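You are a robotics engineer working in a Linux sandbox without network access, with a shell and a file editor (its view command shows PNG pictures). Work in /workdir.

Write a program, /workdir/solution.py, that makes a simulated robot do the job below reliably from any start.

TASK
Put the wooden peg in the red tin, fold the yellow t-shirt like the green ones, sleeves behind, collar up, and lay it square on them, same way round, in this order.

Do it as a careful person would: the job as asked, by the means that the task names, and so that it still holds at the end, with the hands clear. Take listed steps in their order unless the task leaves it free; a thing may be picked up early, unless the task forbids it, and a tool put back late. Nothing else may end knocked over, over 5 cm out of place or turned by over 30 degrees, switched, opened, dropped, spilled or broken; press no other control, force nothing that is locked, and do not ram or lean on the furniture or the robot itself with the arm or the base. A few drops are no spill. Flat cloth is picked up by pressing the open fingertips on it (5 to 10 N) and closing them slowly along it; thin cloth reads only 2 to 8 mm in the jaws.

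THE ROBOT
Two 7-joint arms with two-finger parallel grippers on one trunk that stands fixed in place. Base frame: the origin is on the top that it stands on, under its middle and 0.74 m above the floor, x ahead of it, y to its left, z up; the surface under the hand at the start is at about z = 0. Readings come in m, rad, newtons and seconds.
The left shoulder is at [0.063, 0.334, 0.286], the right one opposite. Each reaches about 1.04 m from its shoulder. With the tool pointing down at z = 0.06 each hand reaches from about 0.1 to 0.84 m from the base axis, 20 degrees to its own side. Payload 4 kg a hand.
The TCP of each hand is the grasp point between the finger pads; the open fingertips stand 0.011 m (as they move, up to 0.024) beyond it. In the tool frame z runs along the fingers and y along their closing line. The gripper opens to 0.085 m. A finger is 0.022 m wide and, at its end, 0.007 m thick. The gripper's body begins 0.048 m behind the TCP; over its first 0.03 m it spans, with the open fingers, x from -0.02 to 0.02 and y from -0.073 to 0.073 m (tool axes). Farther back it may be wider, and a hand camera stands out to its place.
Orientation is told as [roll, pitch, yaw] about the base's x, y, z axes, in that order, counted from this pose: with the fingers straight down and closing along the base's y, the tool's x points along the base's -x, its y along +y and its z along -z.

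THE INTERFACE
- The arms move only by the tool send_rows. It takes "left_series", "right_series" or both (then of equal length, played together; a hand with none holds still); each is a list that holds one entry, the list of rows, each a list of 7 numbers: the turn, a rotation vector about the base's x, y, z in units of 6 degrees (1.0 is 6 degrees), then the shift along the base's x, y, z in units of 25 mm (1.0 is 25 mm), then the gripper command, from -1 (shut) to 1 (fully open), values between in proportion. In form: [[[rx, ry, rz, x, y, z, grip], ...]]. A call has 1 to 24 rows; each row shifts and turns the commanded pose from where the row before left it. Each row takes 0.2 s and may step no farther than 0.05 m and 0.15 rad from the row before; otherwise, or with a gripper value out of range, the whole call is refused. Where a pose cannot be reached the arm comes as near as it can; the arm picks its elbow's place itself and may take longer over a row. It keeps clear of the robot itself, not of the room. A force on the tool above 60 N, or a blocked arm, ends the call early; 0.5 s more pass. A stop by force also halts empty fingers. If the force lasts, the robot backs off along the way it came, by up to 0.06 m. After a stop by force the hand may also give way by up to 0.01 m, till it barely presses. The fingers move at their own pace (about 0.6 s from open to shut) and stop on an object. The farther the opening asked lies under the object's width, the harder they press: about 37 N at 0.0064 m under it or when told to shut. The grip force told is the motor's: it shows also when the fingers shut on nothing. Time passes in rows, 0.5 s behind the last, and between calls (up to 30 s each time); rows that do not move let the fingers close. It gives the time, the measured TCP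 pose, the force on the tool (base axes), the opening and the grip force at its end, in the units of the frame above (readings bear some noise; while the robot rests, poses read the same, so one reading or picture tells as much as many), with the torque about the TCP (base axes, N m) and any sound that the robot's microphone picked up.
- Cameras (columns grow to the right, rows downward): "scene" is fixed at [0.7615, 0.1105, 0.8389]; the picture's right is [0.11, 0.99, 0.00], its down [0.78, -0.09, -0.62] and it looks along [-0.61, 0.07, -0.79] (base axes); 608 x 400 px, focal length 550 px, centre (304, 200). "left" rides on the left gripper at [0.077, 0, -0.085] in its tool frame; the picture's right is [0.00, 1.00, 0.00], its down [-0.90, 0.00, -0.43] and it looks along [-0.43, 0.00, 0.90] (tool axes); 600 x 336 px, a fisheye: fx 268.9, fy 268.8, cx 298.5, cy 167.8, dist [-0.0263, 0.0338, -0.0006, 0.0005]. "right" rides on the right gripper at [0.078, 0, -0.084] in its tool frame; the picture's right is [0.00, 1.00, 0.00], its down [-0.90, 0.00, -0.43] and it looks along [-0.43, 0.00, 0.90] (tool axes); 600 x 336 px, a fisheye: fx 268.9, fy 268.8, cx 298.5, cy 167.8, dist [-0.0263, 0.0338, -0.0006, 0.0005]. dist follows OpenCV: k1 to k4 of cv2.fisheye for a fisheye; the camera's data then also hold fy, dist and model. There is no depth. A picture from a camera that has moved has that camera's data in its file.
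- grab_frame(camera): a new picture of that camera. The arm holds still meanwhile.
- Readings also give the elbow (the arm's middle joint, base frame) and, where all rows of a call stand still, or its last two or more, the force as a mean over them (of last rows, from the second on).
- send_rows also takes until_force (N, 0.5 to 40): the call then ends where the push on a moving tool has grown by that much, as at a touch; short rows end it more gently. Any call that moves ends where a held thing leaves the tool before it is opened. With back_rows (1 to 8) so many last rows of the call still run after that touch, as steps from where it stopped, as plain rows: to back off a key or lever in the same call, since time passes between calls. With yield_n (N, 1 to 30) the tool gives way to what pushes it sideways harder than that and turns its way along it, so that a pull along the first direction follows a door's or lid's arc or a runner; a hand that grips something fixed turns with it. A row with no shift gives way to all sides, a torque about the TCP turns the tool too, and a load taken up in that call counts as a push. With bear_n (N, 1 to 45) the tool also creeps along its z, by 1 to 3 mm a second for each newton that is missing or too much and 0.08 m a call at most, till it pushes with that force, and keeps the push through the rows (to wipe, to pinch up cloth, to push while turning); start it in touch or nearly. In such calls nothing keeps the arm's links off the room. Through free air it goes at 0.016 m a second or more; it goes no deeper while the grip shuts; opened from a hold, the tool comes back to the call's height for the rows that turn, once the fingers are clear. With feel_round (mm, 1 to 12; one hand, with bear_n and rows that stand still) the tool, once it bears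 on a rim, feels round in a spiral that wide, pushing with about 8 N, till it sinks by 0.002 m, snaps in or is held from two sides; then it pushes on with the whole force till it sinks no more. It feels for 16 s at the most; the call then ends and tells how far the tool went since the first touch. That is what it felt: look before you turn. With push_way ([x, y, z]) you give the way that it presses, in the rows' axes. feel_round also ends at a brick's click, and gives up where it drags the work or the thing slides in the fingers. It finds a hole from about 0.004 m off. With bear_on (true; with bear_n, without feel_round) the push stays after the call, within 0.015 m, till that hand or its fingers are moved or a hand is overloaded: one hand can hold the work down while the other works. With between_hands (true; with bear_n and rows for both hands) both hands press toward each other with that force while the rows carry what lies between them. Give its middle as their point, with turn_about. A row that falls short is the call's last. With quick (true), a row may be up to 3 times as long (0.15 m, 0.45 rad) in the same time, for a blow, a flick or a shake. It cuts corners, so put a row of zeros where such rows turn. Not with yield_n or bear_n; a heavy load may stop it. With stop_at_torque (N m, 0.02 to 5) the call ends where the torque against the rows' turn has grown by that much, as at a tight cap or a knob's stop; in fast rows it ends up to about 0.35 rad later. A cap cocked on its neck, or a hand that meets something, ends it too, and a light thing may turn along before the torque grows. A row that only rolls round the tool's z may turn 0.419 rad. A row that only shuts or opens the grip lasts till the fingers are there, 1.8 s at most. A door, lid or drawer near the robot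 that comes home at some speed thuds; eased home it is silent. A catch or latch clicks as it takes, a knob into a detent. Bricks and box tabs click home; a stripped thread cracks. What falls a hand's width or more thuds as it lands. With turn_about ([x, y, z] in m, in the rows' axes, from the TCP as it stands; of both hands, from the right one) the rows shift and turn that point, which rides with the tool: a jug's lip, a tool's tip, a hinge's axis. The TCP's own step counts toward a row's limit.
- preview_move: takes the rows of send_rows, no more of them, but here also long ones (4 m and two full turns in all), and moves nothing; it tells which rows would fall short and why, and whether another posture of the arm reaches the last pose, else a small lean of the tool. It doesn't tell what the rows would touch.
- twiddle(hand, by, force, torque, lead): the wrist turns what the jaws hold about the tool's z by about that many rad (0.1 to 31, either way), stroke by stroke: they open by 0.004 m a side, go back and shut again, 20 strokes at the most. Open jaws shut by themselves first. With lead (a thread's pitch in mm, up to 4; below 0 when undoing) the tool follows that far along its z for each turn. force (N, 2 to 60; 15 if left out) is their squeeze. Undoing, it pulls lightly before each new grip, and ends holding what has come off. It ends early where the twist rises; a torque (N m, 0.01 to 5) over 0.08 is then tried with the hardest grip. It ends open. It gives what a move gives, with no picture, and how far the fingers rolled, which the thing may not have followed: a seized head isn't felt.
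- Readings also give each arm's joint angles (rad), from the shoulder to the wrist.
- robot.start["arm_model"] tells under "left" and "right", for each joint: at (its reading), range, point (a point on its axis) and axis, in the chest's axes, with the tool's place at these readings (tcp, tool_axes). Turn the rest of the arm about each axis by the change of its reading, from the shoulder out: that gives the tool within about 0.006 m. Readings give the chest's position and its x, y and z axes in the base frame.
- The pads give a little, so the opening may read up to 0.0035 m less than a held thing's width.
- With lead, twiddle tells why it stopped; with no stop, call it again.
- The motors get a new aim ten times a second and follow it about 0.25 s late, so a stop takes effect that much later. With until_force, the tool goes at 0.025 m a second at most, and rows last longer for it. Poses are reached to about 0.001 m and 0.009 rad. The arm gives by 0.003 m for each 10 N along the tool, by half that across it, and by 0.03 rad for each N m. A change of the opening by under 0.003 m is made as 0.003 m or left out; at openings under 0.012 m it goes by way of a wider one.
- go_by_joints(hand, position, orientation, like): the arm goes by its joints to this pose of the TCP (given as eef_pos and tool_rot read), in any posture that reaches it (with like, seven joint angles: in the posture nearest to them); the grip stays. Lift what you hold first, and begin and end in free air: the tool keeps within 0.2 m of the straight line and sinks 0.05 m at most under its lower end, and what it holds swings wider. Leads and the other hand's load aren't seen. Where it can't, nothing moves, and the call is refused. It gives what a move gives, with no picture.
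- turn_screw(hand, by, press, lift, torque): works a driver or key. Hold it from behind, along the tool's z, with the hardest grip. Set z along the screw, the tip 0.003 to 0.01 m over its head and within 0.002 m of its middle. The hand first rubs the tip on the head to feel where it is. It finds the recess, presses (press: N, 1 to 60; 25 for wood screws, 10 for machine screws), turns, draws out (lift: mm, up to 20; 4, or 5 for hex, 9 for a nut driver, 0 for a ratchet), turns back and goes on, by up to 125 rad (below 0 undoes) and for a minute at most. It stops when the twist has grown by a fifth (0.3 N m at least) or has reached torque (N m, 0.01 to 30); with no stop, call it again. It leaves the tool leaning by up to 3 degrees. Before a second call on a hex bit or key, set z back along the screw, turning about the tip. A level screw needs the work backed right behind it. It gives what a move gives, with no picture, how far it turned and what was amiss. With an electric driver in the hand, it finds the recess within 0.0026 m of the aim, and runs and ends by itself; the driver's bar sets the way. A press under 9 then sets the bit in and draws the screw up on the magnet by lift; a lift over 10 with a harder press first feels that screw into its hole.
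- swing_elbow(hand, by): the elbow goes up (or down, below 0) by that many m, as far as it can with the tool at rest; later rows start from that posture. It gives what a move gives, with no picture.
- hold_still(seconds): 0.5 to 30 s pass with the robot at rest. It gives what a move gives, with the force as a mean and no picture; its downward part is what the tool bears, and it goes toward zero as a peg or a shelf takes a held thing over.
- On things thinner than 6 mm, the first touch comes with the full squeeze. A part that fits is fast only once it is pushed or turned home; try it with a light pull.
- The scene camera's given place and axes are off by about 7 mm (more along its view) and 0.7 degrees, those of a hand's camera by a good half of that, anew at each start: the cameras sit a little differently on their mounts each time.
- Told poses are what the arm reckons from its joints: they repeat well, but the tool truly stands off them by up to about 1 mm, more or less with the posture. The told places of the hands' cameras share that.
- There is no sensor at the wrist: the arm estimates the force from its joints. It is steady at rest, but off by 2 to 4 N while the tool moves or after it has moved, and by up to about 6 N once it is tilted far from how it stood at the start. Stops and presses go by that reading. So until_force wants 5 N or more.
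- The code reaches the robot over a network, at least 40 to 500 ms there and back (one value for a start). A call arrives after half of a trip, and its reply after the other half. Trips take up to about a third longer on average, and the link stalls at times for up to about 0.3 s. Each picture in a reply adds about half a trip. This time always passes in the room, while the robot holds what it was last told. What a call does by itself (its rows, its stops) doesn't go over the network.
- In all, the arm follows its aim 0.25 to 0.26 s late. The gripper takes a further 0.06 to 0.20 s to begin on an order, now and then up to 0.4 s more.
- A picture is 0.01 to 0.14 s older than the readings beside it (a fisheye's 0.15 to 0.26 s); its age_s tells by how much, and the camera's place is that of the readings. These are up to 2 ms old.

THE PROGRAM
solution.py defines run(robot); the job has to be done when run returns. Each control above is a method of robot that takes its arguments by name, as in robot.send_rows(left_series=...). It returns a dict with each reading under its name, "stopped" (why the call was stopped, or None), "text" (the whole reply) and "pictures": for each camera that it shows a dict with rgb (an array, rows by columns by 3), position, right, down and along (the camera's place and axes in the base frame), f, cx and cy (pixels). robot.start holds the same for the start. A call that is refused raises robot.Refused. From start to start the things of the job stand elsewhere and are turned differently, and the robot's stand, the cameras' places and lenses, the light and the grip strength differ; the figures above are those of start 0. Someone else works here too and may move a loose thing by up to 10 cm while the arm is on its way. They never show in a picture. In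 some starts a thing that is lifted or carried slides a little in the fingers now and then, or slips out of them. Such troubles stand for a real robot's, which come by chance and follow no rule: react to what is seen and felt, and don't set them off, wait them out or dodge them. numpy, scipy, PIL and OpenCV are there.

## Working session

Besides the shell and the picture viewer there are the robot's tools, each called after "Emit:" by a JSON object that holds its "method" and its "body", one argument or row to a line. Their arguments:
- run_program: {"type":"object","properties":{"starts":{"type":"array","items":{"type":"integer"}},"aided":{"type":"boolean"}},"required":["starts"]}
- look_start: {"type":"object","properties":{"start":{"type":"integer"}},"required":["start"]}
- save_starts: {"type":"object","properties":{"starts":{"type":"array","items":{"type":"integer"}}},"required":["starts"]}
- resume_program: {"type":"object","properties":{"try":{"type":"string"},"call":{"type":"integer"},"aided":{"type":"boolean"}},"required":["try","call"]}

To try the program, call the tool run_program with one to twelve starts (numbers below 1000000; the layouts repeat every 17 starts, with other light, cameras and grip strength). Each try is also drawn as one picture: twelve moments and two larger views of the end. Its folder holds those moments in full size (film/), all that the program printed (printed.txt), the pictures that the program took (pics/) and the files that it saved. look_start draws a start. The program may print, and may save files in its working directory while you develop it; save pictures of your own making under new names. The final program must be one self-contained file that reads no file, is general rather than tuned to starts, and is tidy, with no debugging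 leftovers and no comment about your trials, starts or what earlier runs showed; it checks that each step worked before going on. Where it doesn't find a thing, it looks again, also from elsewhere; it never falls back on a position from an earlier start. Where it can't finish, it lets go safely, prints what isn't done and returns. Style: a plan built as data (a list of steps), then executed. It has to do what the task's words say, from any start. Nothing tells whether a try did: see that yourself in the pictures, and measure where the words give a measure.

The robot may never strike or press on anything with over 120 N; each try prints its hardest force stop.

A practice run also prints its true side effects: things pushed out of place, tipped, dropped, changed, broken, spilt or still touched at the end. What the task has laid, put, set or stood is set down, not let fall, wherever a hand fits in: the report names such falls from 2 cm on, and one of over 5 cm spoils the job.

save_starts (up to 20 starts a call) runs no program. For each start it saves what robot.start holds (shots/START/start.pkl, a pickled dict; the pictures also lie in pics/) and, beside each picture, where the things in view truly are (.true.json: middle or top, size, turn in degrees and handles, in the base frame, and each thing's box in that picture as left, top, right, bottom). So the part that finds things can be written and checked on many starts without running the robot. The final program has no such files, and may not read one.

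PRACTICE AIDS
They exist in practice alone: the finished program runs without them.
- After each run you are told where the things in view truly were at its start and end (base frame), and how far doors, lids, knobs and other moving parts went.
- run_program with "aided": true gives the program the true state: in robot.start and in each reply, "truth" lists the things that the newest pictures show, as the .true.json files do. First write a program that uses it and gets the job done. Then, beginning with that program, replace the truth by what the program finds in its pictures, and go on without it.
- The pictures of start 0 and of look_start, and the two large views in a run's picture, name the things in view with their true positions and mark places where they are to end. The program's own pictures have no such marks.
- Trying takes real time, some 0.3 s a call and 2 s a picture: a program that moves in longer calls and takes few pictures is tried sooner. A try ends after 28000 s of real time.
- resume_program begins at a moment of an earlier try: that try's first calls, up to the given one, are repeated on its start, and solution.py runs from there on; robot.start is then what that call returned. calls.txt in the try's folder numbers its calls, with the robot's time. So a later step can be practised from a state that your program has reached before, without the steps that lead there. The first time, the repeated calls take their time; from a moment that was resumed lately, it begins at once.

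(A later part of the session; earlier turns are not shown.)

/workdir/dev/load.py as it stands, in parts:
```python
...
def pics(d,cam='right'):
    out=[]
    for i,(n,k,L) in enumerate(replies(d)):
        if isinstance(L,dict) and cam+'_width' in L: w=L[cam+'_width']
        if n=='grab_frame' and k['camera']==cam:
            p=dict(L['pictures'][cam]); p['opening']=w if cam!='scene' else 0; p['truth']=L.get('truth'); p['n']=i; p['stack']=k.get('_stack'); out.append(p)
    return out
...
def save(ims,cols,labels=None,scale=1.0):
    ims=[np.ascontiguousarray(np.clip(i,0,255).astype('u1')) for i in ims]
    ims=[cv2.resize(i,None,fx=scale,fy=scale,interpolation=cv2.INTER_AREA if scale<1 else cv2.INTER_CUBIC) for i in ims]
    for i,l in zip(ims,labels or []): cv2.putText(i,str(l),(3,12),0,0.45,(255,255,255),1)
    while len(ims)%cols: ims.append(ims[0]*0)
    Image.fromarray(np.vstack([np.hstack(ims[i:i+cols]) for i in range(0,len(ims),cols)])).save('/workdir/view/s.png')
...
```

```bash
cd /workdir; rm -f view/s.png; for s in 35 37 38 39 41 43; do echo "== $s"; grep ">>" runs/007_start$s/log.txt | grep -v "first\|tin" | sed 's/Frame(origin=array//g; s/np.float64//g; s/\(\.[0-9][0-9][0-9]\)[0-9]*/\1/g; s/, axis=array//' | cut -c4-230; done; grep -h "peg end" runs/007*/log.txt | cut -c15-22 | tr '\n' ' '; python3 - <<'E'
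import sys; sys.path.insert(0,'/workdir/dev')
from load import *
ims=[]
for s in (35,37,41,43):
    ims.append(pics(f'007_start{s}','scene')[-1]['rgb'])
for s in (35,37,41,43):
    f=sorted(glob.glob(f'runs/007_start{s}/film/*.png'))[-1]; ims.append(np.array(Image.open(f).convert('RGB').resize((608,400))))
save(ims,4,scale=0.65)
E
```

```text
== 35
>> variant 1 {'GRIP_ASIDE': 0.06, 'SPLAY': 0.25, 'STEER': 0.25, 'LAST_OPENING': 0.04, 'SLACK': 0.009}
>> peg end 0.053 0.053
>> pile [0.569 0.210 0.04  ] -46.409 0.225 0.201
>> second ([ 0.183, -0.272,  0.    ])([0.706, 0.707, 0.    ])) 0.475 ((0.347), (0.176)) [[0.097, 0.182], [0.086, 0.237], [0.086, 0.175], [0.089, 0.178], [0.093, 0.174]]
>> pile [0.568 0.211 0.04  ] -46.417 0.224 0.201
>> strip ([ 0.342, -0.094,  0.    ])([0.708 , 0.706, 0.    ])) 0.486 0.188 ((-0.241), (-0.001)) [[0.1, 0.1], [0.095, 0.094], [0.093, 0.094], [0.094, 0.094], [0.097, 0.098]]
>> options [(3.361, 1), (3.375, -1)]
== 37
>> variant 3 {'GRIP_ASIDE': 0.07, 'SPLAY': 0.2, 'STEER': 0.3, 'LAST_OPENING': 0.04, 'SLACK': 0.009}
>> peg end 0.050 0.054
>> pile [0.497 0.150 0.04  ] -43.006 0.225 0.201
>> second ([ 0.124, -0.324,  0.    ])([0.731, 0.682, 0.    ])) 0.479 ((0.345), (0.185)) [[0.099, 0.205], [0.089, 0.242], [0.085, 0.185], [0.087, 0.186], [0.086, 0.184]]
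>> pile [0.497 0.150 0.04  ] -43.272 0.225 0.204
>> strip ([ 0.288, -0.149,  0.    ])([0.719, 0.694, 0.    ])) 0.495 0.193 ((-0.245), (0.002)) [[0.096, 0.101], [0.095, 0.095], [0.096, 0.095], [0.098, 0.098], [0.1, 0.097]]
>> options [(3.506, 1), (3.363, -1)]
>> result [-0.116  0.136 -0.11   0.126] [[0.109, 0.113], [0.108, 0.124], [0.106, 0.125], [0.102, 0.115], [0.097, 0.1]]
== 38
>> variant 4 {'GRIP_ASIDE': 0.05, 'SPLAY': 0.35, 'STEER': 0, 'LAST_OPENING': 0.04, 'SLACK': 0.002}
>> peg end 0.051 0.053
>> pile [0.524 0.174 0.04  ] -44.717 0.226 0.201
>> second ([ 0.143, -0.304,  0.    ])([0.732, 0.680, 0.    ])) 0.479 ((0.350), (0.181)) [[0.098, 0.19], [0.088, 0.241], [0.082, 0.18], [0.087, 0.182], [0.083, 0.179]]
>> pile [0.526 0.175 0.04  ] -45.192 0.225 0.202
>> strip ([ 0.310, -0.130,  0.    ])([0.721, 0.692, 0.    ])) 0.491 0.186 ((-0.244), (0.003)) [[0.096, 0.1], [0.092, 0.094], [0.094, 0.093], [0.093, 0.093], [0.094, 0.098]]
>> options [(3.434, 1), (3.377, -1)]
== 39
>> variant 5 {'GRIP_ASIDE': 0.06, 'SPLAY': 0.25, 'STEER': 0, 'LAST_OPENING': 0.06, 'SLACK': 0.009}
>> peg end 0.051 0.052
>> pile [0.525 0.168 0.04  ] -42.761 0.223 0.200
>> second ([ 0.140, -0.313,  0.    ])([0.698, 0.716 , 0.    ])) 0.477 ((0.336), (0.177)) [[0.098, 0.181], [0.087, 0.241], [0.075, 0.177], [0.093, 0.178], [0.1, 0.175]]
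>> pile [0.526 0.168 0.04  ] -42.917 0.225 0.201
>> strip ([ 0.299, -0.133,  0.    ])([0.700, 0.713, 0.    ])) 0.488 0.189 ((-0.242), (-0.002)) [[0.098, 0.098], [0.093, 0.092], [0.093, 0.093], [0.097, 0.099], [0.102, 0.102]]
>> options [(3.499, 1), (3.334, -1)]
== 41
>> variant 7 {'GRIP_ASIDE': 0.06, 'SPLAY': 0.25, 'STEER': 0.25, 'LAST_OPENING': 0.04, 'SLACK': 0.009}
>> peg end 0.052 0.053
>> pile [0.568 0.146 0.04  ] -43.440 0.225 0.200
>> second ([ 0.180, -0.340,  0.    ])([0.743, 0.668, 0.    ])) 0.473 ((0.336), (0.189)) [[0.1, 0.21], [0.088, 0.235], [0.084, 0.188], [0.083, 0.19], [0.075, 0.187]]
>> pile [0.568 0.147 0.04  ] -43.066 0.224 0.201
>> strip ([ 0.344, -0.167,  0.    ])([0.731, 0.682, 0.    ])) 0.485 0.181 ((-0.241), (0.010)) [[0.092, 0.094], [0.087, 0.088], [0.091, 0.09], [0.093, 0.094], [0.094, 0.096]]
>> options [(3.400, 1), (3.269, -1)]
== 43
>> variant 9 {'GRIP_ASIDE': 0.07, 'SPLAY': 0.2, 'STEER': 0.3, 'LAST_OPENING': 0.04, 'SLACK': 0.009}
>> peg end 0.056 0.053
>> pile [0.550 0.202 0.04  ] -42.333 0.223 0.201
>> second ([ 0.164, -0.288,  0.    ])([0.749, 0.662, 0.    ])) 0.472 ((0.330), (0.197)) [[0.093, 0.209], [0.079, 0.242], [0.072, 0.197], [0.069, 0.198], [0.064, 0.195]]
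>> pile [0.550 0.201 0.04  ] -42.410 0.224 0.201
>> strip ([ 0.324, -0.111,  0.    ])([0.725, 0.688 , 0.    ])) 0.485 0.187 ((-0.241), (0.000)) [[0.098, 0.094], [0.093, 0.092], [0.093, 0.093], [0.095, 0.095], [0.095, 0.097]]
>> options [(3.395, 1), (3.321, -1)]
0.044555 0.053828 0.050859 0.050306 0.051654 0.051851 0.052555 0.056164 0.052619 0.051335 
```

View /workdir/runs/007_start37/film.png

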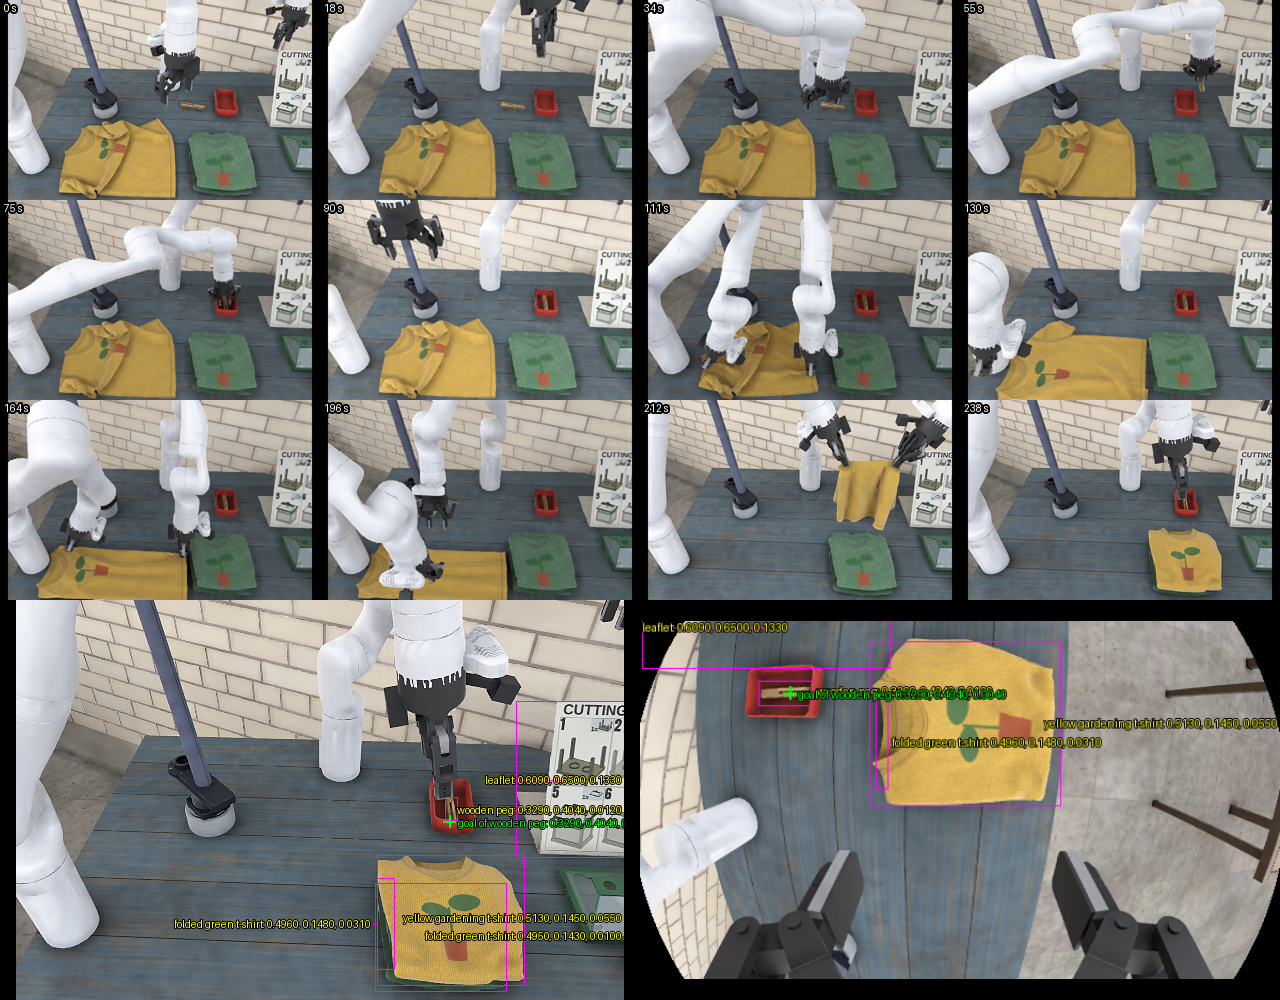

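```bash
cd /workdir; ls; ls src dev runs; cat src/a_head.py src/b_geom.py src/c_arms.py
```

```text
dev
pics
runs
shots
solution.py
src
start0
view
dev:
build.sh
e1.py
e2.py
e3.py
fake.py
geo.py
keys.py
lib0.py
load.py
proxy.py
sheet.py
top.py
v1.py
x1.py

runs:
002_start6
003_start0
004_start0
004_start5
004_start6
005_start0
005_start1
005_start2
005_start3
005_start5
005_start6
006_start17
006_start18
006_start19
006_start20
006_start21
006_start22
006_start23
006_start24
006_start25
006_start26
006_start27
006_start28
007_start34
007_start35
007_start36
007_start37
007_start38
007_start39
007_start40
007_start41
007_start42
007_start43
007_start44
007_start45

src:
a_head.py
b_geom.py
c_arms.py
d_eye.py
e_find.py
f_job.py
"""Put the peg in the tin, then fold the yellow t-shirt and lay it on the green ones.

The shirt stays face up throughout.  Each side is folded behind by lifting the shirt
along the fold line and laying it down over the hanging side; the strip is then lifted
across its middle and laid on the pile, so that its lower half comes to lie behind.
"""
from dataclasses import dataclass, replace
from itertools import combinations, product

import cv2
import numpy as np
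from scipy.ndimage import map_coordinates
from scipy.optimize import least_squares
from scipy.spatial.transform import Rotation

UP = np.array([0.0, 0.0, 1.0])
HANDS = ("left", "right")
OPEN = 0.085                # widest opening of the jaws
TIP = 0.024                 # the shut fingertips stand this far beyond the TCP
POST = np.array([-0.03, 0.0, 0.0])     # the robot's post between its arms
TRAVEL_Z = 0.36             # height of the fingertips on long ways


class Trouble(Exception):
    """A step did not do what it should."""


# ---------------------------------------------------------------- geometry

def unit(v):
    return np.asarray(v, float) / np.linalg.norm(v)


def at(p, z=0.0):
    """The point over p at height z."""
    return np.array([p[0], p[1], z], float)


def compass(angle):
    return np.array([np.cos(angle), np.sin(angle), 0.0])


def bearing(v):
    return float(np.arctan2(v[1], v[0]))


def left_of(v):
    return np.cross(UP, v)


def near_angle(angle, other=0.0, period=2 * np.pi):
    """The angle, moved by whole periods as near to the other as it comes."""
    return other + (angle - other + period / 2) % period - period / 2


@dataclass(frozen=True)
class Pose:
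    """Place of the shut fingertips and attitude of a hand that points down.

    heading: the way to the hand's camera side; the jaws close across it.
    lean: tilt of the wrist toward the camera side.  roll: tilt to the left of that.
    """
    tip: np.ndarray
    heading: float
    lean: float = 0.0
    roll: float = 0.0

    def axes(self):
        turn = Rotation.from_euler("ZXY", [self.heading, -self.roll, self.lean])
        return turn.as_matrix() * [1, -1, -1]

    def tcp(self):
        return self.tip - TIP * self.axes()[:, 2]

    def shifted(self, by):
        return replace(self, tip=self.tip + by)

    def drawn_back(self, by):
        return self.shifted(-by * self.axes()[:, 2])

    def numbers(self):
        return np.array([*self.tip, self.heading, self.lean, self.roll])

    @staticmethod
    def of(numbers):
        return Pose(np.array(numbers[:3]), *numbers[3:])


# ---------------------------------------------------------------- moving

class Arms:
    """Both arms: turns paths of poses into rows, and checks that they were followed."""

    REACH = (0.265, 0.715)      # comfortable distances from shoulder to wrist
    WRIST_BEND = 1.9
    LEANS, ROLLS = (g.ravel() for g in np.meshgrid(np.radians(np.arange(-50, 50.1, 1.0)),
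                                                   np.radians(np.arange(-30, 30.1, 1.0))))

    def __init__(self, robot):
        self.robot = robot
        self.now = robot.start
        self.opening = {h: min(OPEN, self.width(h)) for h in HANDS}
        model = {h: robot.start["arm_model"][h] for h in HANDS}
        points = np.array(model["right"]["point"])
        self.upper, self.fore = np.linalg.norm(points[[3, 5]] - points[[1, 3]], axis=1)
        self.hand = np.linalg.norm(model["right"]["tcp"] - points[5]) + TIP
        chest = np.array(robot.start["chest position"])
        self.shoulder = {h: chest + model[h]["point"][1] for h in HANDS}
        self.wrist_sense = {h: np.sign(model[h]["axis"][6][2]) for h in HANDS}

    def width(self, hand):
        return self.now[hand + "_width"]

    def azimuth(self, hand, point):
        return bearing(point - self.shoulder[hand])

    def pose(self, hand):
        """The measured pose; its heading counts the whole turns of the wrist."""
        axes = Rotation.from_euler("xyz", self.now[hand + "_tool_rot"]).as_matrix() * [-1, 1, -1]
        heading, roll, lean = Rotation.from_matrix(axes * [1, -1, -1]).as_euler("ZXY")
        tip = self.now[hand + "_eef_pos"] + TIP * axes[:, 2]
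        wrist = self.wrist_sense[hand] * self.now[hand + "_joint angles"][6]
        return Pose(tip, near_angle(heading, self.azimuth(hand, tip) + wrist), lean, -roll)

    def unwound(self, hand, pose):
        """The pose with the heading that keeps the wrist inside its range."""
        return replace(pose, heading=near_angle(pose.heading, self.azimuth(hand, pose.tip)))

    def strain(self, hand, tip, heading, lean, roll):
        """How far poses lie outside the arm's comfortable reach; 0 inside."""
        ahead = compass(heading)
        back = (np.multiply.outer(np.sin(lean), ahead)
                + np.multiply.outer(np.cos(lean) * np.sin(roll), left_of(ahead))
                + np.multiply.outer(np.cos(lean) * np.cos(roll), UP))
        wrist = tip + self.hand * back - self.shoulder[hand]
        span = np.linalg.norm(wrist, axis=-1)
        rise = np.arcsin(wrist[..., 2] / span)
        slope = rise - np.arccos(np.clip(
            (self.fore ** 2 + span ** 2 - self.upper ** 2) / (2 * self.fore * span), -1, 1))
        outward = (wrist * back)[..., :2].sum(-1) / np.linalg.norm(wrist[..., :2], axis=-1)
        bend = np.arccos(np.clip(-np.cos(slope) * outward - np.sin(slope) * back[..., 2], -1, 1))
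        return np.maximum.reduce([0 * span, self.REACH[0] - span, span - self.REACH[1],
                                  0.3 * (bend - self.WRIST_BEND)])

    def room(self, hand, pose):
        """The least distance of a hand and its forearm from the other arm's column and the middle post."""
        back, side = -pose.axes()[:, 2], pose.axes()[:, 0]
        wrist = pose.tip + self.hand * back
        body = np.array([pose.tip + 0.08 * back, pose.tip + 0.12 * back + 0.065 * side, pose.tip + 0.2 * back, wrist])
        forearm = np.linspace(wrist, self.shoulder[hand], 8)
        other = self.shoulder[HANDS[hand == "left"]]
        return min(np.linalg.norm((body - other)[:, :2], axis=1).min() - 0.10,
                   np.linalg.norm((np.vstack([body, forearm]) - POST)[:, :2], axis=1).min() - 0.09)

    def eased(self, hand, pose, may_roll=False):
        """The pose, tilted no more than is needed to bring it within reach."""
        if not self.strain(hand, pose.tip, pose.heading, pose.lean, pose.roll):
            return pose
        rolls = self.ROLLS if may_roll else np.full_like(self.ROLLS, pose.roll)
        cost = (np.hypot(self.LEANS - pose.lean, rolls - pose.roll)
                + 50 * self.strain(hand, pose.tip, pose.heading, self.LEANS, rolls))
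        best = np.argmin(cost)
        return replace(pose, lean=self.LEANS[best], roll=rolls[best])

    def grip_command(self, hand):
        return float(np.clip(2 * self.opening[hand] / OPEN - 1, -1, 1))

    def row(self, hand, a, b):
        turn = Rotation.from_matrix(b.axes() @ a.axes().T).as_rotvec() / np.radians(6)
        return [*turn.tolist(), *((b.tcp() - a.tcp()) / 0.025).tolist(), self.grip_command(hand)]

    def steps(self, paths, shift, turn):
        """The hands' paths, from where they stand, cut into steps that they take together."""
        out = {h: [self.pose(h)] for h in paths}
        for goals in zip(*paths.values()):
            legs = {h: (out[h][-1].numbers(), goal.numbers()) for h, goal in zip(paths, goals)}
            for a, b in legs.values():
                b[3] = near_angle(b[3], a[3])
            count = max(max(np.linalg.norm((b - a)[:3]) / shift, np.linalg.norm((b - a)[3:]) / turn)
                        for a, b in legs.values())
            for h, (a, b) in legs.items():
                out[h] += [Pose.of(n) for n in np.linspace(a, b, int(count) + 2)[1:]]
        return out

    def send(self, rows, **options):
        try:
            self.now = self.robot.send_rows(**{h + "_series": [r] for h, r in rows.items()}, **options)
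        except self.robot.Refused as refusal:
            raise Trouble(f"a move was refused: {refusal}")
        return self.now["stopped"]

    def glide(self, paths, speed=0.2, may_roll=False, **options):
        """Follow equally long lists of poses.  Returns why the move was stopped, or None."""
        paths = {h: [self.eased(h, p, may_roll) for p in path] for h, path in paths.items()}
        steps = self.steps(paths, 0.2 * speed, 0.12)
        count = len(next(iter(steps.values()))) - 1
        for part in np.array_split(np.arange(1, count + 1), -(-count // 24)):
            rows = {}
            for h, poses in steps.items():
                way = [poses[part[0] - 1]] + [poses[i] for i in part]
                rows[h] = [self.row(h, a, b) for a, b in zip(way, way[1:])]
            stopped = self.send(rows, **options)
            if stopped:
                return stopped
            for h, poses in steps.items():
                if np.linalg.norm(self.pose(h).tip - poses[part[-1]].tip) > 0.015:
                    return f"the {h} hand fell short"
        return None

    def move(self, paths, speed=0.2, may_roll=False):
        stopped = self.glide(paths, speed, may_roll)
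        if stopped:
            raise Trouble(f"a move ended early: {stopped}")

    def arc(self, hand, start, goal, height):
        """A way through free air: up, round the arm's own column, and down to the goal."""
        foot = at(self.shoulder[hand])
        ends = np.array([[np.linalg.norm(at(p.tip) - foot), self.azimuth(hand, p.tip),
                          max(p.tip[2], height), p.heading, p.lean, p.roll] for p in (start, goal)])
        change = np.abs(ends[1] - ends[0])
        count = int(max(change[1] / 0.35, change[3] / 0.9)) + 2
        way = [Pose(foot + r * compass(a) + z * UP, *attitude)
               for r, a, z, *attitude in np.linspace(*ends, count)]
        return way + [goal]

    def travel(self, hand, goal, height=TRAVEL_Z):
        self.move({hand: self.arc(hand, self.pose(hand), goal, height)}, 0.22, may_roll=True)

    def feasible(self, paths, may_roll=False):
        """Whether the arms can follow these paths from where they stand."""
        paths = {h: [self.pose(h)] + [self.eased(h, p, may_roll) for p in path]
                 for h, path in paths.items()}
        rows = {h + "_series": [[self.row(h, a, b) for a, b in zip(path, path[1:])]]
                for h, path in paths.items()}
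        try:
            reply = self.robot.preview_move(**rows)
        except self.robot.Refused:
            return False
        return "every row is in reach" in reply["text"]

    def jaws(self, hands, opening, rows=1, **options):
        """Open or shut the jaws evenly over so many rows, the hands standing still."""
        series = {}
        for h in hands:
            before = self.grip_command(h)
            self.opening[h] = opening
            series[h] = [[0.0] * 6 + [float(g)]
                         for g in np.linspace(before, self.grip_command(h), rows + 1)[1:]]
        return self.send(series, **options)

    def back_off(self, hands, rise):
        """Draw the fingers out along their own direction, then go up."""
        out = {h: self.pose(h).drawn_back(0.03) for h in hands}
        self.move({h: [pose, pose.shifted(rise * UP)] for h, pose in out.items()})

    def park(self, hand):
        """Swing an arm out to its own side, clear of the other one."""
        side = np.sign(self.shoulder[hand][1])
        rest = Pose(at(self.shoulder[hand], 0.40) + 0.47 * compass(0.6 * side), 1.1 * side)
        if np.linalg.norm(self.pose(hand).tip - rest.tip) > 0.02:
            self.travel(hand, rest)
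```

```bash
cd /workdir; cat src/f_job.py
```

```text
# ---------------------------------------------------------------- the robot at work

EYE = "right"                                   # the hand that does the looking
CAMERA = np.array([0.078, 0.0, -0.084])         # its camera's place in the tool frame
# Viewpoints as x, y, the camera's height, and the hand's heading against the arm's direction.
OVERVIEW = [(0.25, -0.08, 0.55, 2.2), (0.25, -0.08, 0.55, -0.9), (0.48, 0.18, 0.53, -0.5),
            (0.22, 0.22, 0.50, 0.5), (0.30, 0.12, 0.32, 1.6)]
ELSEWHERE = [(0.36, 0.34, 0.42, 0.0), (0.50, -0.10, 0.55, 1.0), (0.35, -0.38, 0.55, 1.2),
             (0.12, 0.15, 0.45, -0.6)]


class Job:
    """What the steps share: the arms, the camera, and what has been seen so far."""

    def __init__(self, robot):
        self.robot, self.arms, self.lens = robot, Arms(robot), Lens()
        self.overview = []
        self.last_seen = {}         # by finder: where its thing was
        self.table_edge = None
        self.pile = None

    def picture(self):
        picture = self.robot.grab_frame(camera=EYE)["pictures"][EYE]
        return {**picture, "opening": self.arms.width(EYE)}

    def look(self, x, y, height, turn=0.0, via=None):
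        """A picture from straight above the point (x, y)."""
        place = np.array([x, y, height])
        pose = Pose(place, self.arms.azimuth(EYE, place) + turn, -0.2)
        for _ in range(3):
            pose = self.arms.eased(EYE, pose.shifted(place - pose.tcp() - pose.axes() @ CAMERA), True)
        self.arms.travel(EYE, pose, min(pose.tip[2], 0.3) if via is None else via)
        return self.picture()

    def chart(self, pictures, z):
        return Chart(self.lens, pictures, z)

    def note(self, finder, pictures, z):
        thing = finder(self.chart(pictures, z))
        if thing is not None:
            self.last_seen[finder] = thing.middle
        return thing

    def locate(self, name, finder, z, height, heading=None):
        """Find a thing, and measure it from straight above; sweep the table if it has gone."""
        viewpoints, sweep = OVERVIEW[1:4] + ELSEWHERE, []
        for _ in range(len(viewpoints) + 3):
            guess = self.last_seen.pop(finder, None)
            if guess is not None:
                turn = 0.0 if heading is None else near_angle(heading - self.arms.azimuth(EYE, guess), 0.3, np.pi)
                pictures, thing = [], None
                for turn in (turn, turn - np.copysign(np.pi / 2, turn)):
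                    if thing is None:
                        pictures.append(self.look(*guess[:2], height, turn))
                        thing = self.note(finder, pictures, z)
                if thing is not None and np.linalg.norm((thing.middle - guess)[:2]) < 0.13 * height:
                    return thing
                sweep += pictures
            if finder not in self.last_seen and viewpoints:
                sweep.append(self.look(*viewpoints.pop(0)))
                self.note(finder, sweep, z)
        raise Trouble(f"the {name} was not found")

    def still_there(self, blob, colour):
        """Whether what the camera shows of a thing from here lies where it was measured."""
        chart = self.chart([self.picture()], blob.middle[2])
        inside = morph(blob.mask, cv2.MORPH_ERODE, 11) & chart.seen
        return inside.sum() < 100 or colour(chart)[inside].mean() > 0.8


def survey(job):
    """Look over the table, calibrate the camera on it, and note where things are."""
    job.arms.park("left")
    job.arms.jaws([EYE], OPEN)
    pictures = [job.look(*viewpoint) for viewpoint in OVERVIEW]
    job.lens.calibrate(pictures)
    pictures = pictures[:-1]
    for viewpoint in ELSEWHERE:
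        job.table_edge = find_table_edge(job.chart(pictures, 0.0))
        if job.table_edge:
            break
        pictures.append(job.look(*viewpoint))
    else:
        raise Trouble("the table's edge was not found")
    for finder, z in ((find_peg, PEG_HEIGHT), (find_tin, TIN_HEIGHT), (find_pile, PILE_HEIGHT), (find_cloth, 0.0)):
        job.note(finder, pictures, z)


# ---------------------------------------------------------------- the peg

def lies_in(peg, tin):
    ahead, aside = Frame(tin.middle, tin.axis).measure(peg.outline)
    return np.abs(ahead).max() < tin.length / 2 + 0.002 and np.abs(aside).max() < tin.width / 2


def peg_poses(job, peg, tin):
    """The poses that take the peg and set it down along the tin, as upright as the arm allows."""
    arms, options = job.arms, []
    for flip_peg, flip_tin, lean, roll in product((1, -1), (1, -1), np.radians(np.arange(-36, 37, 3)),
                                                  np.radians(np.arange(-24, 25, 3))):
        clearance = 0.003 + 0.011 * abs(np.sin(lean))
        take = arms.unwound(EYE, Pose(at(peg.middle, clearance), bearing(flip_peg * peg.axis), lean))
        put = arms.unwound(EYE, Pose(at(tin.middle, clearance + 0.004), bearing(flip_tin * tin.axis), lean, roll))
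        cost = np.hypot(lean, roll)
        for pose in (take, put):
            cost += 30 * arms.strain(EYE, pose.tip + 0.06 * UP, pose.heading, lean, pose.roll)
            cost += max(0.0, abs(pose.heading - arms.azimuth(EYE, pose.tip)) - 2.0)
            cost += 20 * max(0.0, 0.04 - arms.room(EYE, pose))
        options.append((cost, take, put))
    return min(options, key=lambda option: option[0])[1:]


def take_peg(job, peg, tin):
    """Grasp and lift the peg.  Returns the pose that will set it down, or None if it got away."""
    arms = job.arms
    for _ in range(4):
        take, put = peg_poses(job, peg, tin)
        arms.travel(EYE, take.shifted(0.07 * UP), 0.12)
        seen = job.note(find_peg, [job.picture()], PEG_HEIGHT - 0.004)
        if seen is None:
            return None
        settled = np.linalg.norm(seen.middle - peg.middle) < 0.008 and abs(seen.axis @ peg.axis) > 0.99
        peg = seen
        if settled:
            break
    else:
        return None
    take = replace(take, tip=at(peg.middle, take.tip[2]),
                   heading=near_angle(bearing(peg.axis), take.heading, np.pi))
    arms.opening[EYE] = 0.05
    arms.move({EYE: [take.shifted(0.05 * UP)]})
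    arms.glide({EYE: [take]}, 0.1, until_force=10)
    arms.jaws([EYE], 0.0)
    arms.glide({EYE: [take.shifted(0.12 * UP)]}, 0.12)
    return put if holds_peg(job) else None


def holds_peg(job):
    return 0.007 < job.arms.width(EYE) < 0.03


def peg_offset(job, picture):
    """How far the held peg's middle lies ahead of the fingertips, by its free end."""
    pose = job.arms.pose(EYE)
    chart = job.chart([picture], pose.tip[2] + PEG_HEIGHT - 0.004)
    ahead, aside = Frame(at(pose.tip, chart.z), compass(pose.heading)).measure(chart.points)
    end = morph(chart.wooden(), cv2.MORPH_OPEN, 3) & (np.abs(aside) < 0.012) & (np.abs(ahead - 0.055) < 0.04)
    return np.percentile(ahead[end], 99) if end.sum() > 15 else None


def set_peg_down(job, peg, tin, put):
    """Carry the peg into the tin, and let go of it only when it is down."""
    arms = job.arms
    for _ in range(4):
        turn = put.heading - arms.azimuth(EYE, put.tip)
        picture = job.look(*tin.middle[:2], 0.30, turn, via=0.15)
        if not holds_peg(job):
            return
        seen = job.note(find_tin, [picture], TIN_HEIGHT)
        if seen is None:
            seen = job.locate("tin", find_tin, TIN_HEIGHT, 0.36)
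        moved, tin = np.linalg.norm(seen.middle - tin.middle) > 0.025, seen
        put = arms.unwound(EYE, replace(put, tip=at(tin.middle, put.tip[2]),
                                        heading=near_angle(bearing(tin.axis), put.heading, np.pi)))
        if moved:
            continue
        arms.travel(EYE, put.shifted(0.065 * UP), 0.1)
        end = peg_offset(job, job.picture())
        LOG("peg end", end, peg.length / 2)
        if end is not None:
            put = put.shifted(-np.clip(end - peg.length / 2, -0.03, 0.03) * compass(put.heading))
        if not job.still_there(tin, lambda chart: chart.red() | chart.wooden()):
            continue
        arms.move({EYE: [put.shifted(0.05 * UP)]}, may_roll=True)
        arms.glide({EYE: [put.shifted(-0.001 * UP)]}, 0.1, may_roll=True, until_force=7)
        if not holds_peg(job) or arms.pose(EYE).tip[2] < put.tip[2] + 0.014:
            break
        arms.back_off([EYE], 0.05)
    else:
        raise Trouble("the peg could not be brought down into the tin")
    arms.jaws([EYE], 0.032)
    arms.back_off([EYE], 0.07)


def put_peg_in_tin(job):
    for _ in range(6):
        job.arms.jaws([EYE], OPEN)
        tin = job.locate("tin", find_tin, TIN_HEIGHT, 0.34)
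        peg = job.locate("peg", find_peg, PEG_HEIGHT - 0.004, 0.34)
        LOG("tin", tin.middle, bearing(tin.axis), tin.length, tin.width, "peg", peg.middle, bearing(peg.axis), peg.length)
        if lies_in(peg, tin):
            return
        put = take_peg(job, peg, tin)
        if put is not None:
            set_peg_down(job, peg, tin, put)
            if job.arms.opening[EYE] > 0:
                job.last_seen[find_peg] = job.last_seen.get(find_tin, tin.middle)
    raise Trouble("the peg does not lie in the tin")


# ---------------------------------------------------------------- the shirt

SHIRT_LENGTH = 0.487        # from the collar's points to the hem
SHIRT_HALF_WIDTH = 0.18
FOLD = 0.096                # from the shirt's middle line to each side fold
SHOULDER_INSET = 0.05       # the pinches' distances from the ends of a side fold
HEM_INSET = 0.018
PINCH_OPENING = 0.04
GRIP_ASIDE = 0.06           # the last fold's pinches, from the middle line
SPLAY = 0.25
STEER = 0.0
SLACK = 0.003
LAST_OPENING = 0.04


def holds_cloth(job, hand):
    return 0.0012 < job.arms.width(hand) < 0.016


def pinch(job, spots, opening=PINCH_OPENING):
    """Press the open fingertips on the cloth and close them along it, in each hand's spot."""
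    arms, press = job.arms, dict(bear_n=7, push_way=[0, 0, -1])
    hands = list(spots)
    for _ in range(3):
        arms.move({h: [spots[h].shifted(0.012 * UP)] for h in hands}, 0.15)
        arms.jaws(hands, opening, 8, **press)
        arms.jaws(hands, 0.0, 4, **press)
        hands = [h for h in hands if not holds_cloth(job, h)]
        if not hands:
            return
        arms.jaws(hands, opening)
        arms.back_off(hands, 0.01)
    raise Trouble("the fingers did not catch the cloth")


def reach_for(job, spots, cloth, opening=PINCH_OPENING):
    """Bring the hands over their spots.  False if the cloth no longer lies where it was seen."""
    arms = job.arms
    for hand in (EYE, "left"):
        arms.opening[hand] = opening
        arms.travel(hand, arms.eased(hand, spots[hand]).drawn_back(0.13), 0.2 if hand == EYE else TRAVEL_Z)
    return job.still_there(cloth, lambda chart: ~chart.bare())


def carry(job, paths, speed):
    """Move the pinched cloth along the paths, and see that neither hand has lost it."""
    stopped = job.arms.glide(paths, speed)
    if stopped or not all(holds_cloth(job, h) for h in paths):
        raise Trouble(f"the cloth was not carried through: {stopped or 'it left the fingers'}")


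def let_go(job):
    job.arms.jaws(HANDS, 0.03)
    job.arms.back_off(HANDS, 0.14)
    job.arms.park("left")
    job.arms.jaws([EYE], OPEN)


def by_hand(job, one, other):
    """Give each of two poses to the hand on whose side it lies."""
    right, left = sorted((one, other), key=lambda pose: pose.tip[1])
    return {h: job.arms.unwound(h, pose) for h, pose in (("right", right), ("left", left))}


def bar(spots, stations):
    """Both hands' paths while they hold a line of cloth between them.

    A station is the line's middle, its direction from the right hand to the left, its length,
    and a roll.  The hands turn with the line.
    """
    first = bearing(spots["left"].tip - spots["right"].tip)
    return {h: [replace(spots[h], tip=middle + sign * way * length / 2, roll=roll,
                        heading=spots[h].heading + near_angle(bearing(way) - first))
                for middle, way, length, roll in stations]
            for h, sign in (("left", 1), ("right", -1))}


def see_shirt(job):
    """The shirt with its collar and hem."""
    for turn in (0.0, 1.0, 2.0):
        cloth = job.locate("yellow t-shirt", find_cloth, 0.004, 0.55, bearing(job.table_edge.axis) + turn)
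        shirt = find_shirt(cloth)
        if shirt:
            return shirt
    raise Trouble("the t-shirt's collar and hem were not made out")


def see_pile(job):
    """The pile from straight above; its height comes from a second view of its print."""
    for _ in range(2):
        pile = job.locate("pile of green t-shirts", find_pile, job.pile.height if job.pile else PILE_HEIGHT, 0.45)
        if job.pile:
            break
        break
    job.pile = pile
    LOG("pile", pile.middle, np.degrees(bearing(pile.frame.axis)), pile.length, pile.width)
    return pile


def work_place(job, shirt, pile):
    """Where the first fold is to lie: along the table's edge, clear of the pile and the arms."""
    edge = job.table_edge
    along = left_of(edge.axis) * np.sign(left_of(edge.axis) @ shirt.collar.axis)
    line = Frame(edge.point(-0.017), along)
    line = Frame(line.point(line.measure(shirt.blob.middle)[0]), along)
    columns = [at(job.arms.shoulder[h]) + 0.048 * compass(a) for h in HANDS for a in np.arange(0, 6.3, 0.3)]
    things = np.vstack([pile.outline, columns])
    ahead = line.measure(things)[0][(line.origin - things) @ edge.axis < 2 * FOLD + 0.06]
    low, high = max(ahead[ahead < 0], default=-np.inf), min(ahead[ahead > 0], default=0.3)
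    gap = np.clip((high - low - SHIRT_LENGTH) / 2, 0.01, 0.03)
    return Frame(line.point(min(high, 0.36) - gap - SHIRT_LENGTH), along)


def fold_first_side(job):
    """Lift the shirt by the fold line on the table edge's side, and lay it out over that side."""
    pile, front = see_pile(job), job.table_edge.axis
    for _ in range(3):
        shirt = see_shirt(job)
        place = work_place(job, shirt, pile)
        side = int(np.sign(left_of(place.axis) @ front))
        corner = shirt.hem[side]
        shoulder = Pose(shirt.collar.point(SHOULDER_INSET, side * FOLD), bearing(shirt.collar.axis))
        hem = Pose(corner.point(SHIRT_HALF_WIDTH - FOLD, -side * HEM_INSET), bearing(side * left_of(corner.axis)))
        spots = by_hand(job, shoulder, hem)
        if reach_for(job, spots, shirt.blob):
            break
    LOG("first", shirt.collar, shirt.hem, place, spots)
    pinch(job, spots)
    span = spots["left"].tip - spots["right"].tip
    middle, way = spots["right"].tip + span / 2, place.axis * np.sign(place.axis @ span)
    length = SHIRT_LENGTH - SHOULDER_INSET - HEM_INSET - SLACK
    goal = place.point(SHOULDER_INSET + length / 2)
    held = {h: replace(spots[h], heading=near_angle(bearing(span), spots[h].heading, np.pi)) for h in HANDS}
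    carry(job, bar(held, [(at(middle, 0.06), unit(span), min(np.linalg.norm(span) + 0.01, length), 0),
                          (at(middle - 0.04 * front, 0.2), way, length - 0.025, 0),
                          (at(goal - 0.24 * front, 0.37), way, length, 0),
                          (at(goal - 0.285 * front, 0.35), way, length, 0)]), 0.2)
    carry(job, bar(held, [(at(goal - back * front, z), way, length, side * roll) for back, z, roll in
                          ((0.285, 0.285, 0), (0.15, 0.135, 0.1), (0.04, 0.04, 0.15), (0, 0.02, 0.15))]), 0.15)
    let_go(job)
    job.side = side
    job.last_seen[find_cloth] = place.point(SHIRT_LENGTH / 2) - 0.15 * front


def laid_out(shirt, side):
    """The frame of a shirt that lies flat, by its collar and its seam on that side; and its length."""
    ahead, aside = shirt.collar.measure(shirt.blob.outline)
    seam = fit_line(shirt.blob.outline[(side * aside > 0.04) & (ahead > 0.26) & (ahead < 0.44)], shirt.collar.axis)
    frame = Frame(shirt.collar.origin, seam.axis)
    ahead, aside = frame.measure(shirt.blob.outline)
    return frame, float(np.median(ahead[(np.abs(aside) < 0.07) & (ahead > 0.2)])), seam


def half_widths(frame, blob, stations):
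    ahead, aside = frame.measure(blob.outline)
    return np.array([[np.mean(side * aside[(np.abs(ahead - s) < 0.012) & (side * aside > 0.03)]) for side in (-1, 1)]
                     for s in stations])


def fold_second_side(job):
    """Lift the other fold line, swing it inward until that side hangs, and lay it back over it."""
    side = -job.side
    for _ in range(3):
        shirt = see_shirt(job)
        frame, length, seam = laid_out(shirt, side)
        LOG("second", frame, length, frame.measure(seam.origin), np.round(half_widths(frame, shirt.blob, (0.07, 0.15, 0.25, 0.35, 0.45)), 3).tolist())
        centre = frame.measure(seam.origin)[1] - side * SHIRT_HALF_WIDTH
        spots = by_hand(job, Pose(frame.point(SHOULDER_INSET, side * FOLD), bearing(frame.axis)),
                        Pose(frame.point(length - HEM_INSET, side * FOLD + centre), bearing(frame.axis)))
        if reach_for(job, spots, shirt.blob):
            break
    pinch(job, spots)
    span = spots["left"].tip - spots["right"].tip
    middle, inward = spots["right"].tip + span / 2, -side * left_of(frame.axis)
    tuck = [(at(middle + shift * inward, z), unit(span), np.linalg.norm(span), 0) for shift, z in
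            ((0.03, 0.07), (0.09, 0.14), (0.16, 0.17), (0.17, 0.13), (0.09, 0.065), (0.0, 0.015))]
    carry(job, bar(spots, tuck), 0.13)
    let_go(job)
    job.last_seen[find_cloth] = frame.point(length / 2)


def lay_on_pile(job):
    """Lift the strip across its middle and lay it on the pile, the loose ends first."""
    arms = job.arms
    for _ in range(3):
        pile = see_pile(job)
        shirt = see_shirt(job)
        strip, length, width = square_up(shirt.blob, Frame(shirt.blob.middle, shirt.collar.axis))
        LOG("strip", strip, length, width, strip.measure(shirt.collar.origin), np.round(half_widths(strip, shirt.blob, (-0.18, -0.1, 0, 0.1, 0.2)), 3).tolist())
        middle = strip.point(0.004)
        across, goal_across = left_of(strip.axis), left_of(pile.frame.axis)
        sense = np.sign(goal_across[1])
        tips = {"left": middle + sense * GRIP_ASIDE * across, "right": middle - sense * GRIP_ASIDE * across}
        way, goal_way, gap = sense * across, sense * goal_across, 2 * GRIP_ASIDE
        top = pile.height
        lift = [(at(middle, 0.15), way, gap, 0), (at(middle, top + 0.29), way, gap, 0),
                (at((middle + pile.frame.point(-0.13)) / 2, top + 0.29), unit(way + goal_way), gap, 0),
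                (pile.frame.point(-0.13, 0, top + 0.28), goal_way, gap, 0)]
        lay = [(pile.frame.point(ahead, 0, top + z), goal_way, gap, 0) for ahead, z in
               ((-0.122, 0.234), (0.003, 0.109), (0.083, 0.044), (0.118, 0.019))]
        options = []
        for facing in (1, -1):
            spots = {h: arms.unwound(h, Pose(tips[h], bearing(facing * way), facing * sign * SPLAY))
                     for h, sign in (("left", 1), ("right", -1))}
            turn = near_angle(bearing(goal_way) - bearing(way))
            worst = 0
            for h in HANDS:
                start = spots[h].heading - arms.azimuth(h, tips[h])
                end = spots[h].heading + turn - arms.azimuth(h, pile.frame.point(-0.13))
                whole = near_angle((start + end) / 2) - (start + end) / 2
                spots[h] = replace(spots[h], heading=spots[h].heading + whole)
                worst = max(worst, abs(start + whole), abs(end + whole))
            options.append((worst, facing, spots))
        LOG("options", [o[:2] for o in options])
        _, facing, spots = min(options, key=lambda o: o[0])
        if reach_for(job, spots, shirt.blob, LAST_OPENING):
            break
    pinch(job, spots, LAST_OPENING)
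    carry(job, bar(spots, lift[:1]), 0.15)
    steered = {h: replace(p, lean=p.lean + np.sign(p.lean) * STEER) for h, p in spots.items()}
    carry(job, bar(steered, lift[1:]), 0.15)
    job.robot.grab_frame(camera="scene")
    carry(job, bar(steered, lay[:2]), 0.12)
    carry(job, bar(spots, lay[2:]), 0.12)
    let_go(job)
    job.last_seen[find_cloth] = pile.middle
    cloth = job.locate("yellow t-shirt", find_cloth, top + 0.015, 0.45)
    ahead, aside = pile.frame.measure(cloth.outline)
    LOG("result", np.round([ahead.min(), ahead.max(), aside.min(), aside.max()], 3), np.round(half_widths(pile.frame, cloth, (-0.08, -0.04, 0, 0.05, 0.1)), 3).tolist())


PLAN = [
    ("look over the table", survey),
    ("put the peg in the tin", put_peg_in_tin),
    ("fold the t-shirt's first side behind", fold_first_side),
    ("fold its second side behind", fold_second_side),
    ("fold it in half and lay it on the pile", lay_on_pile),
]


def run(robot):
    job = Job(robot)
    for number, (name, step) in enumerate(PLAN):
        try:
            step(job)
        except Trouble as trouble:
            print(f"Stopped: {trouble}.  Not done:", "; ".join(name for name, _ in PLAN[number:]))
            return
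    print("Done.")
```

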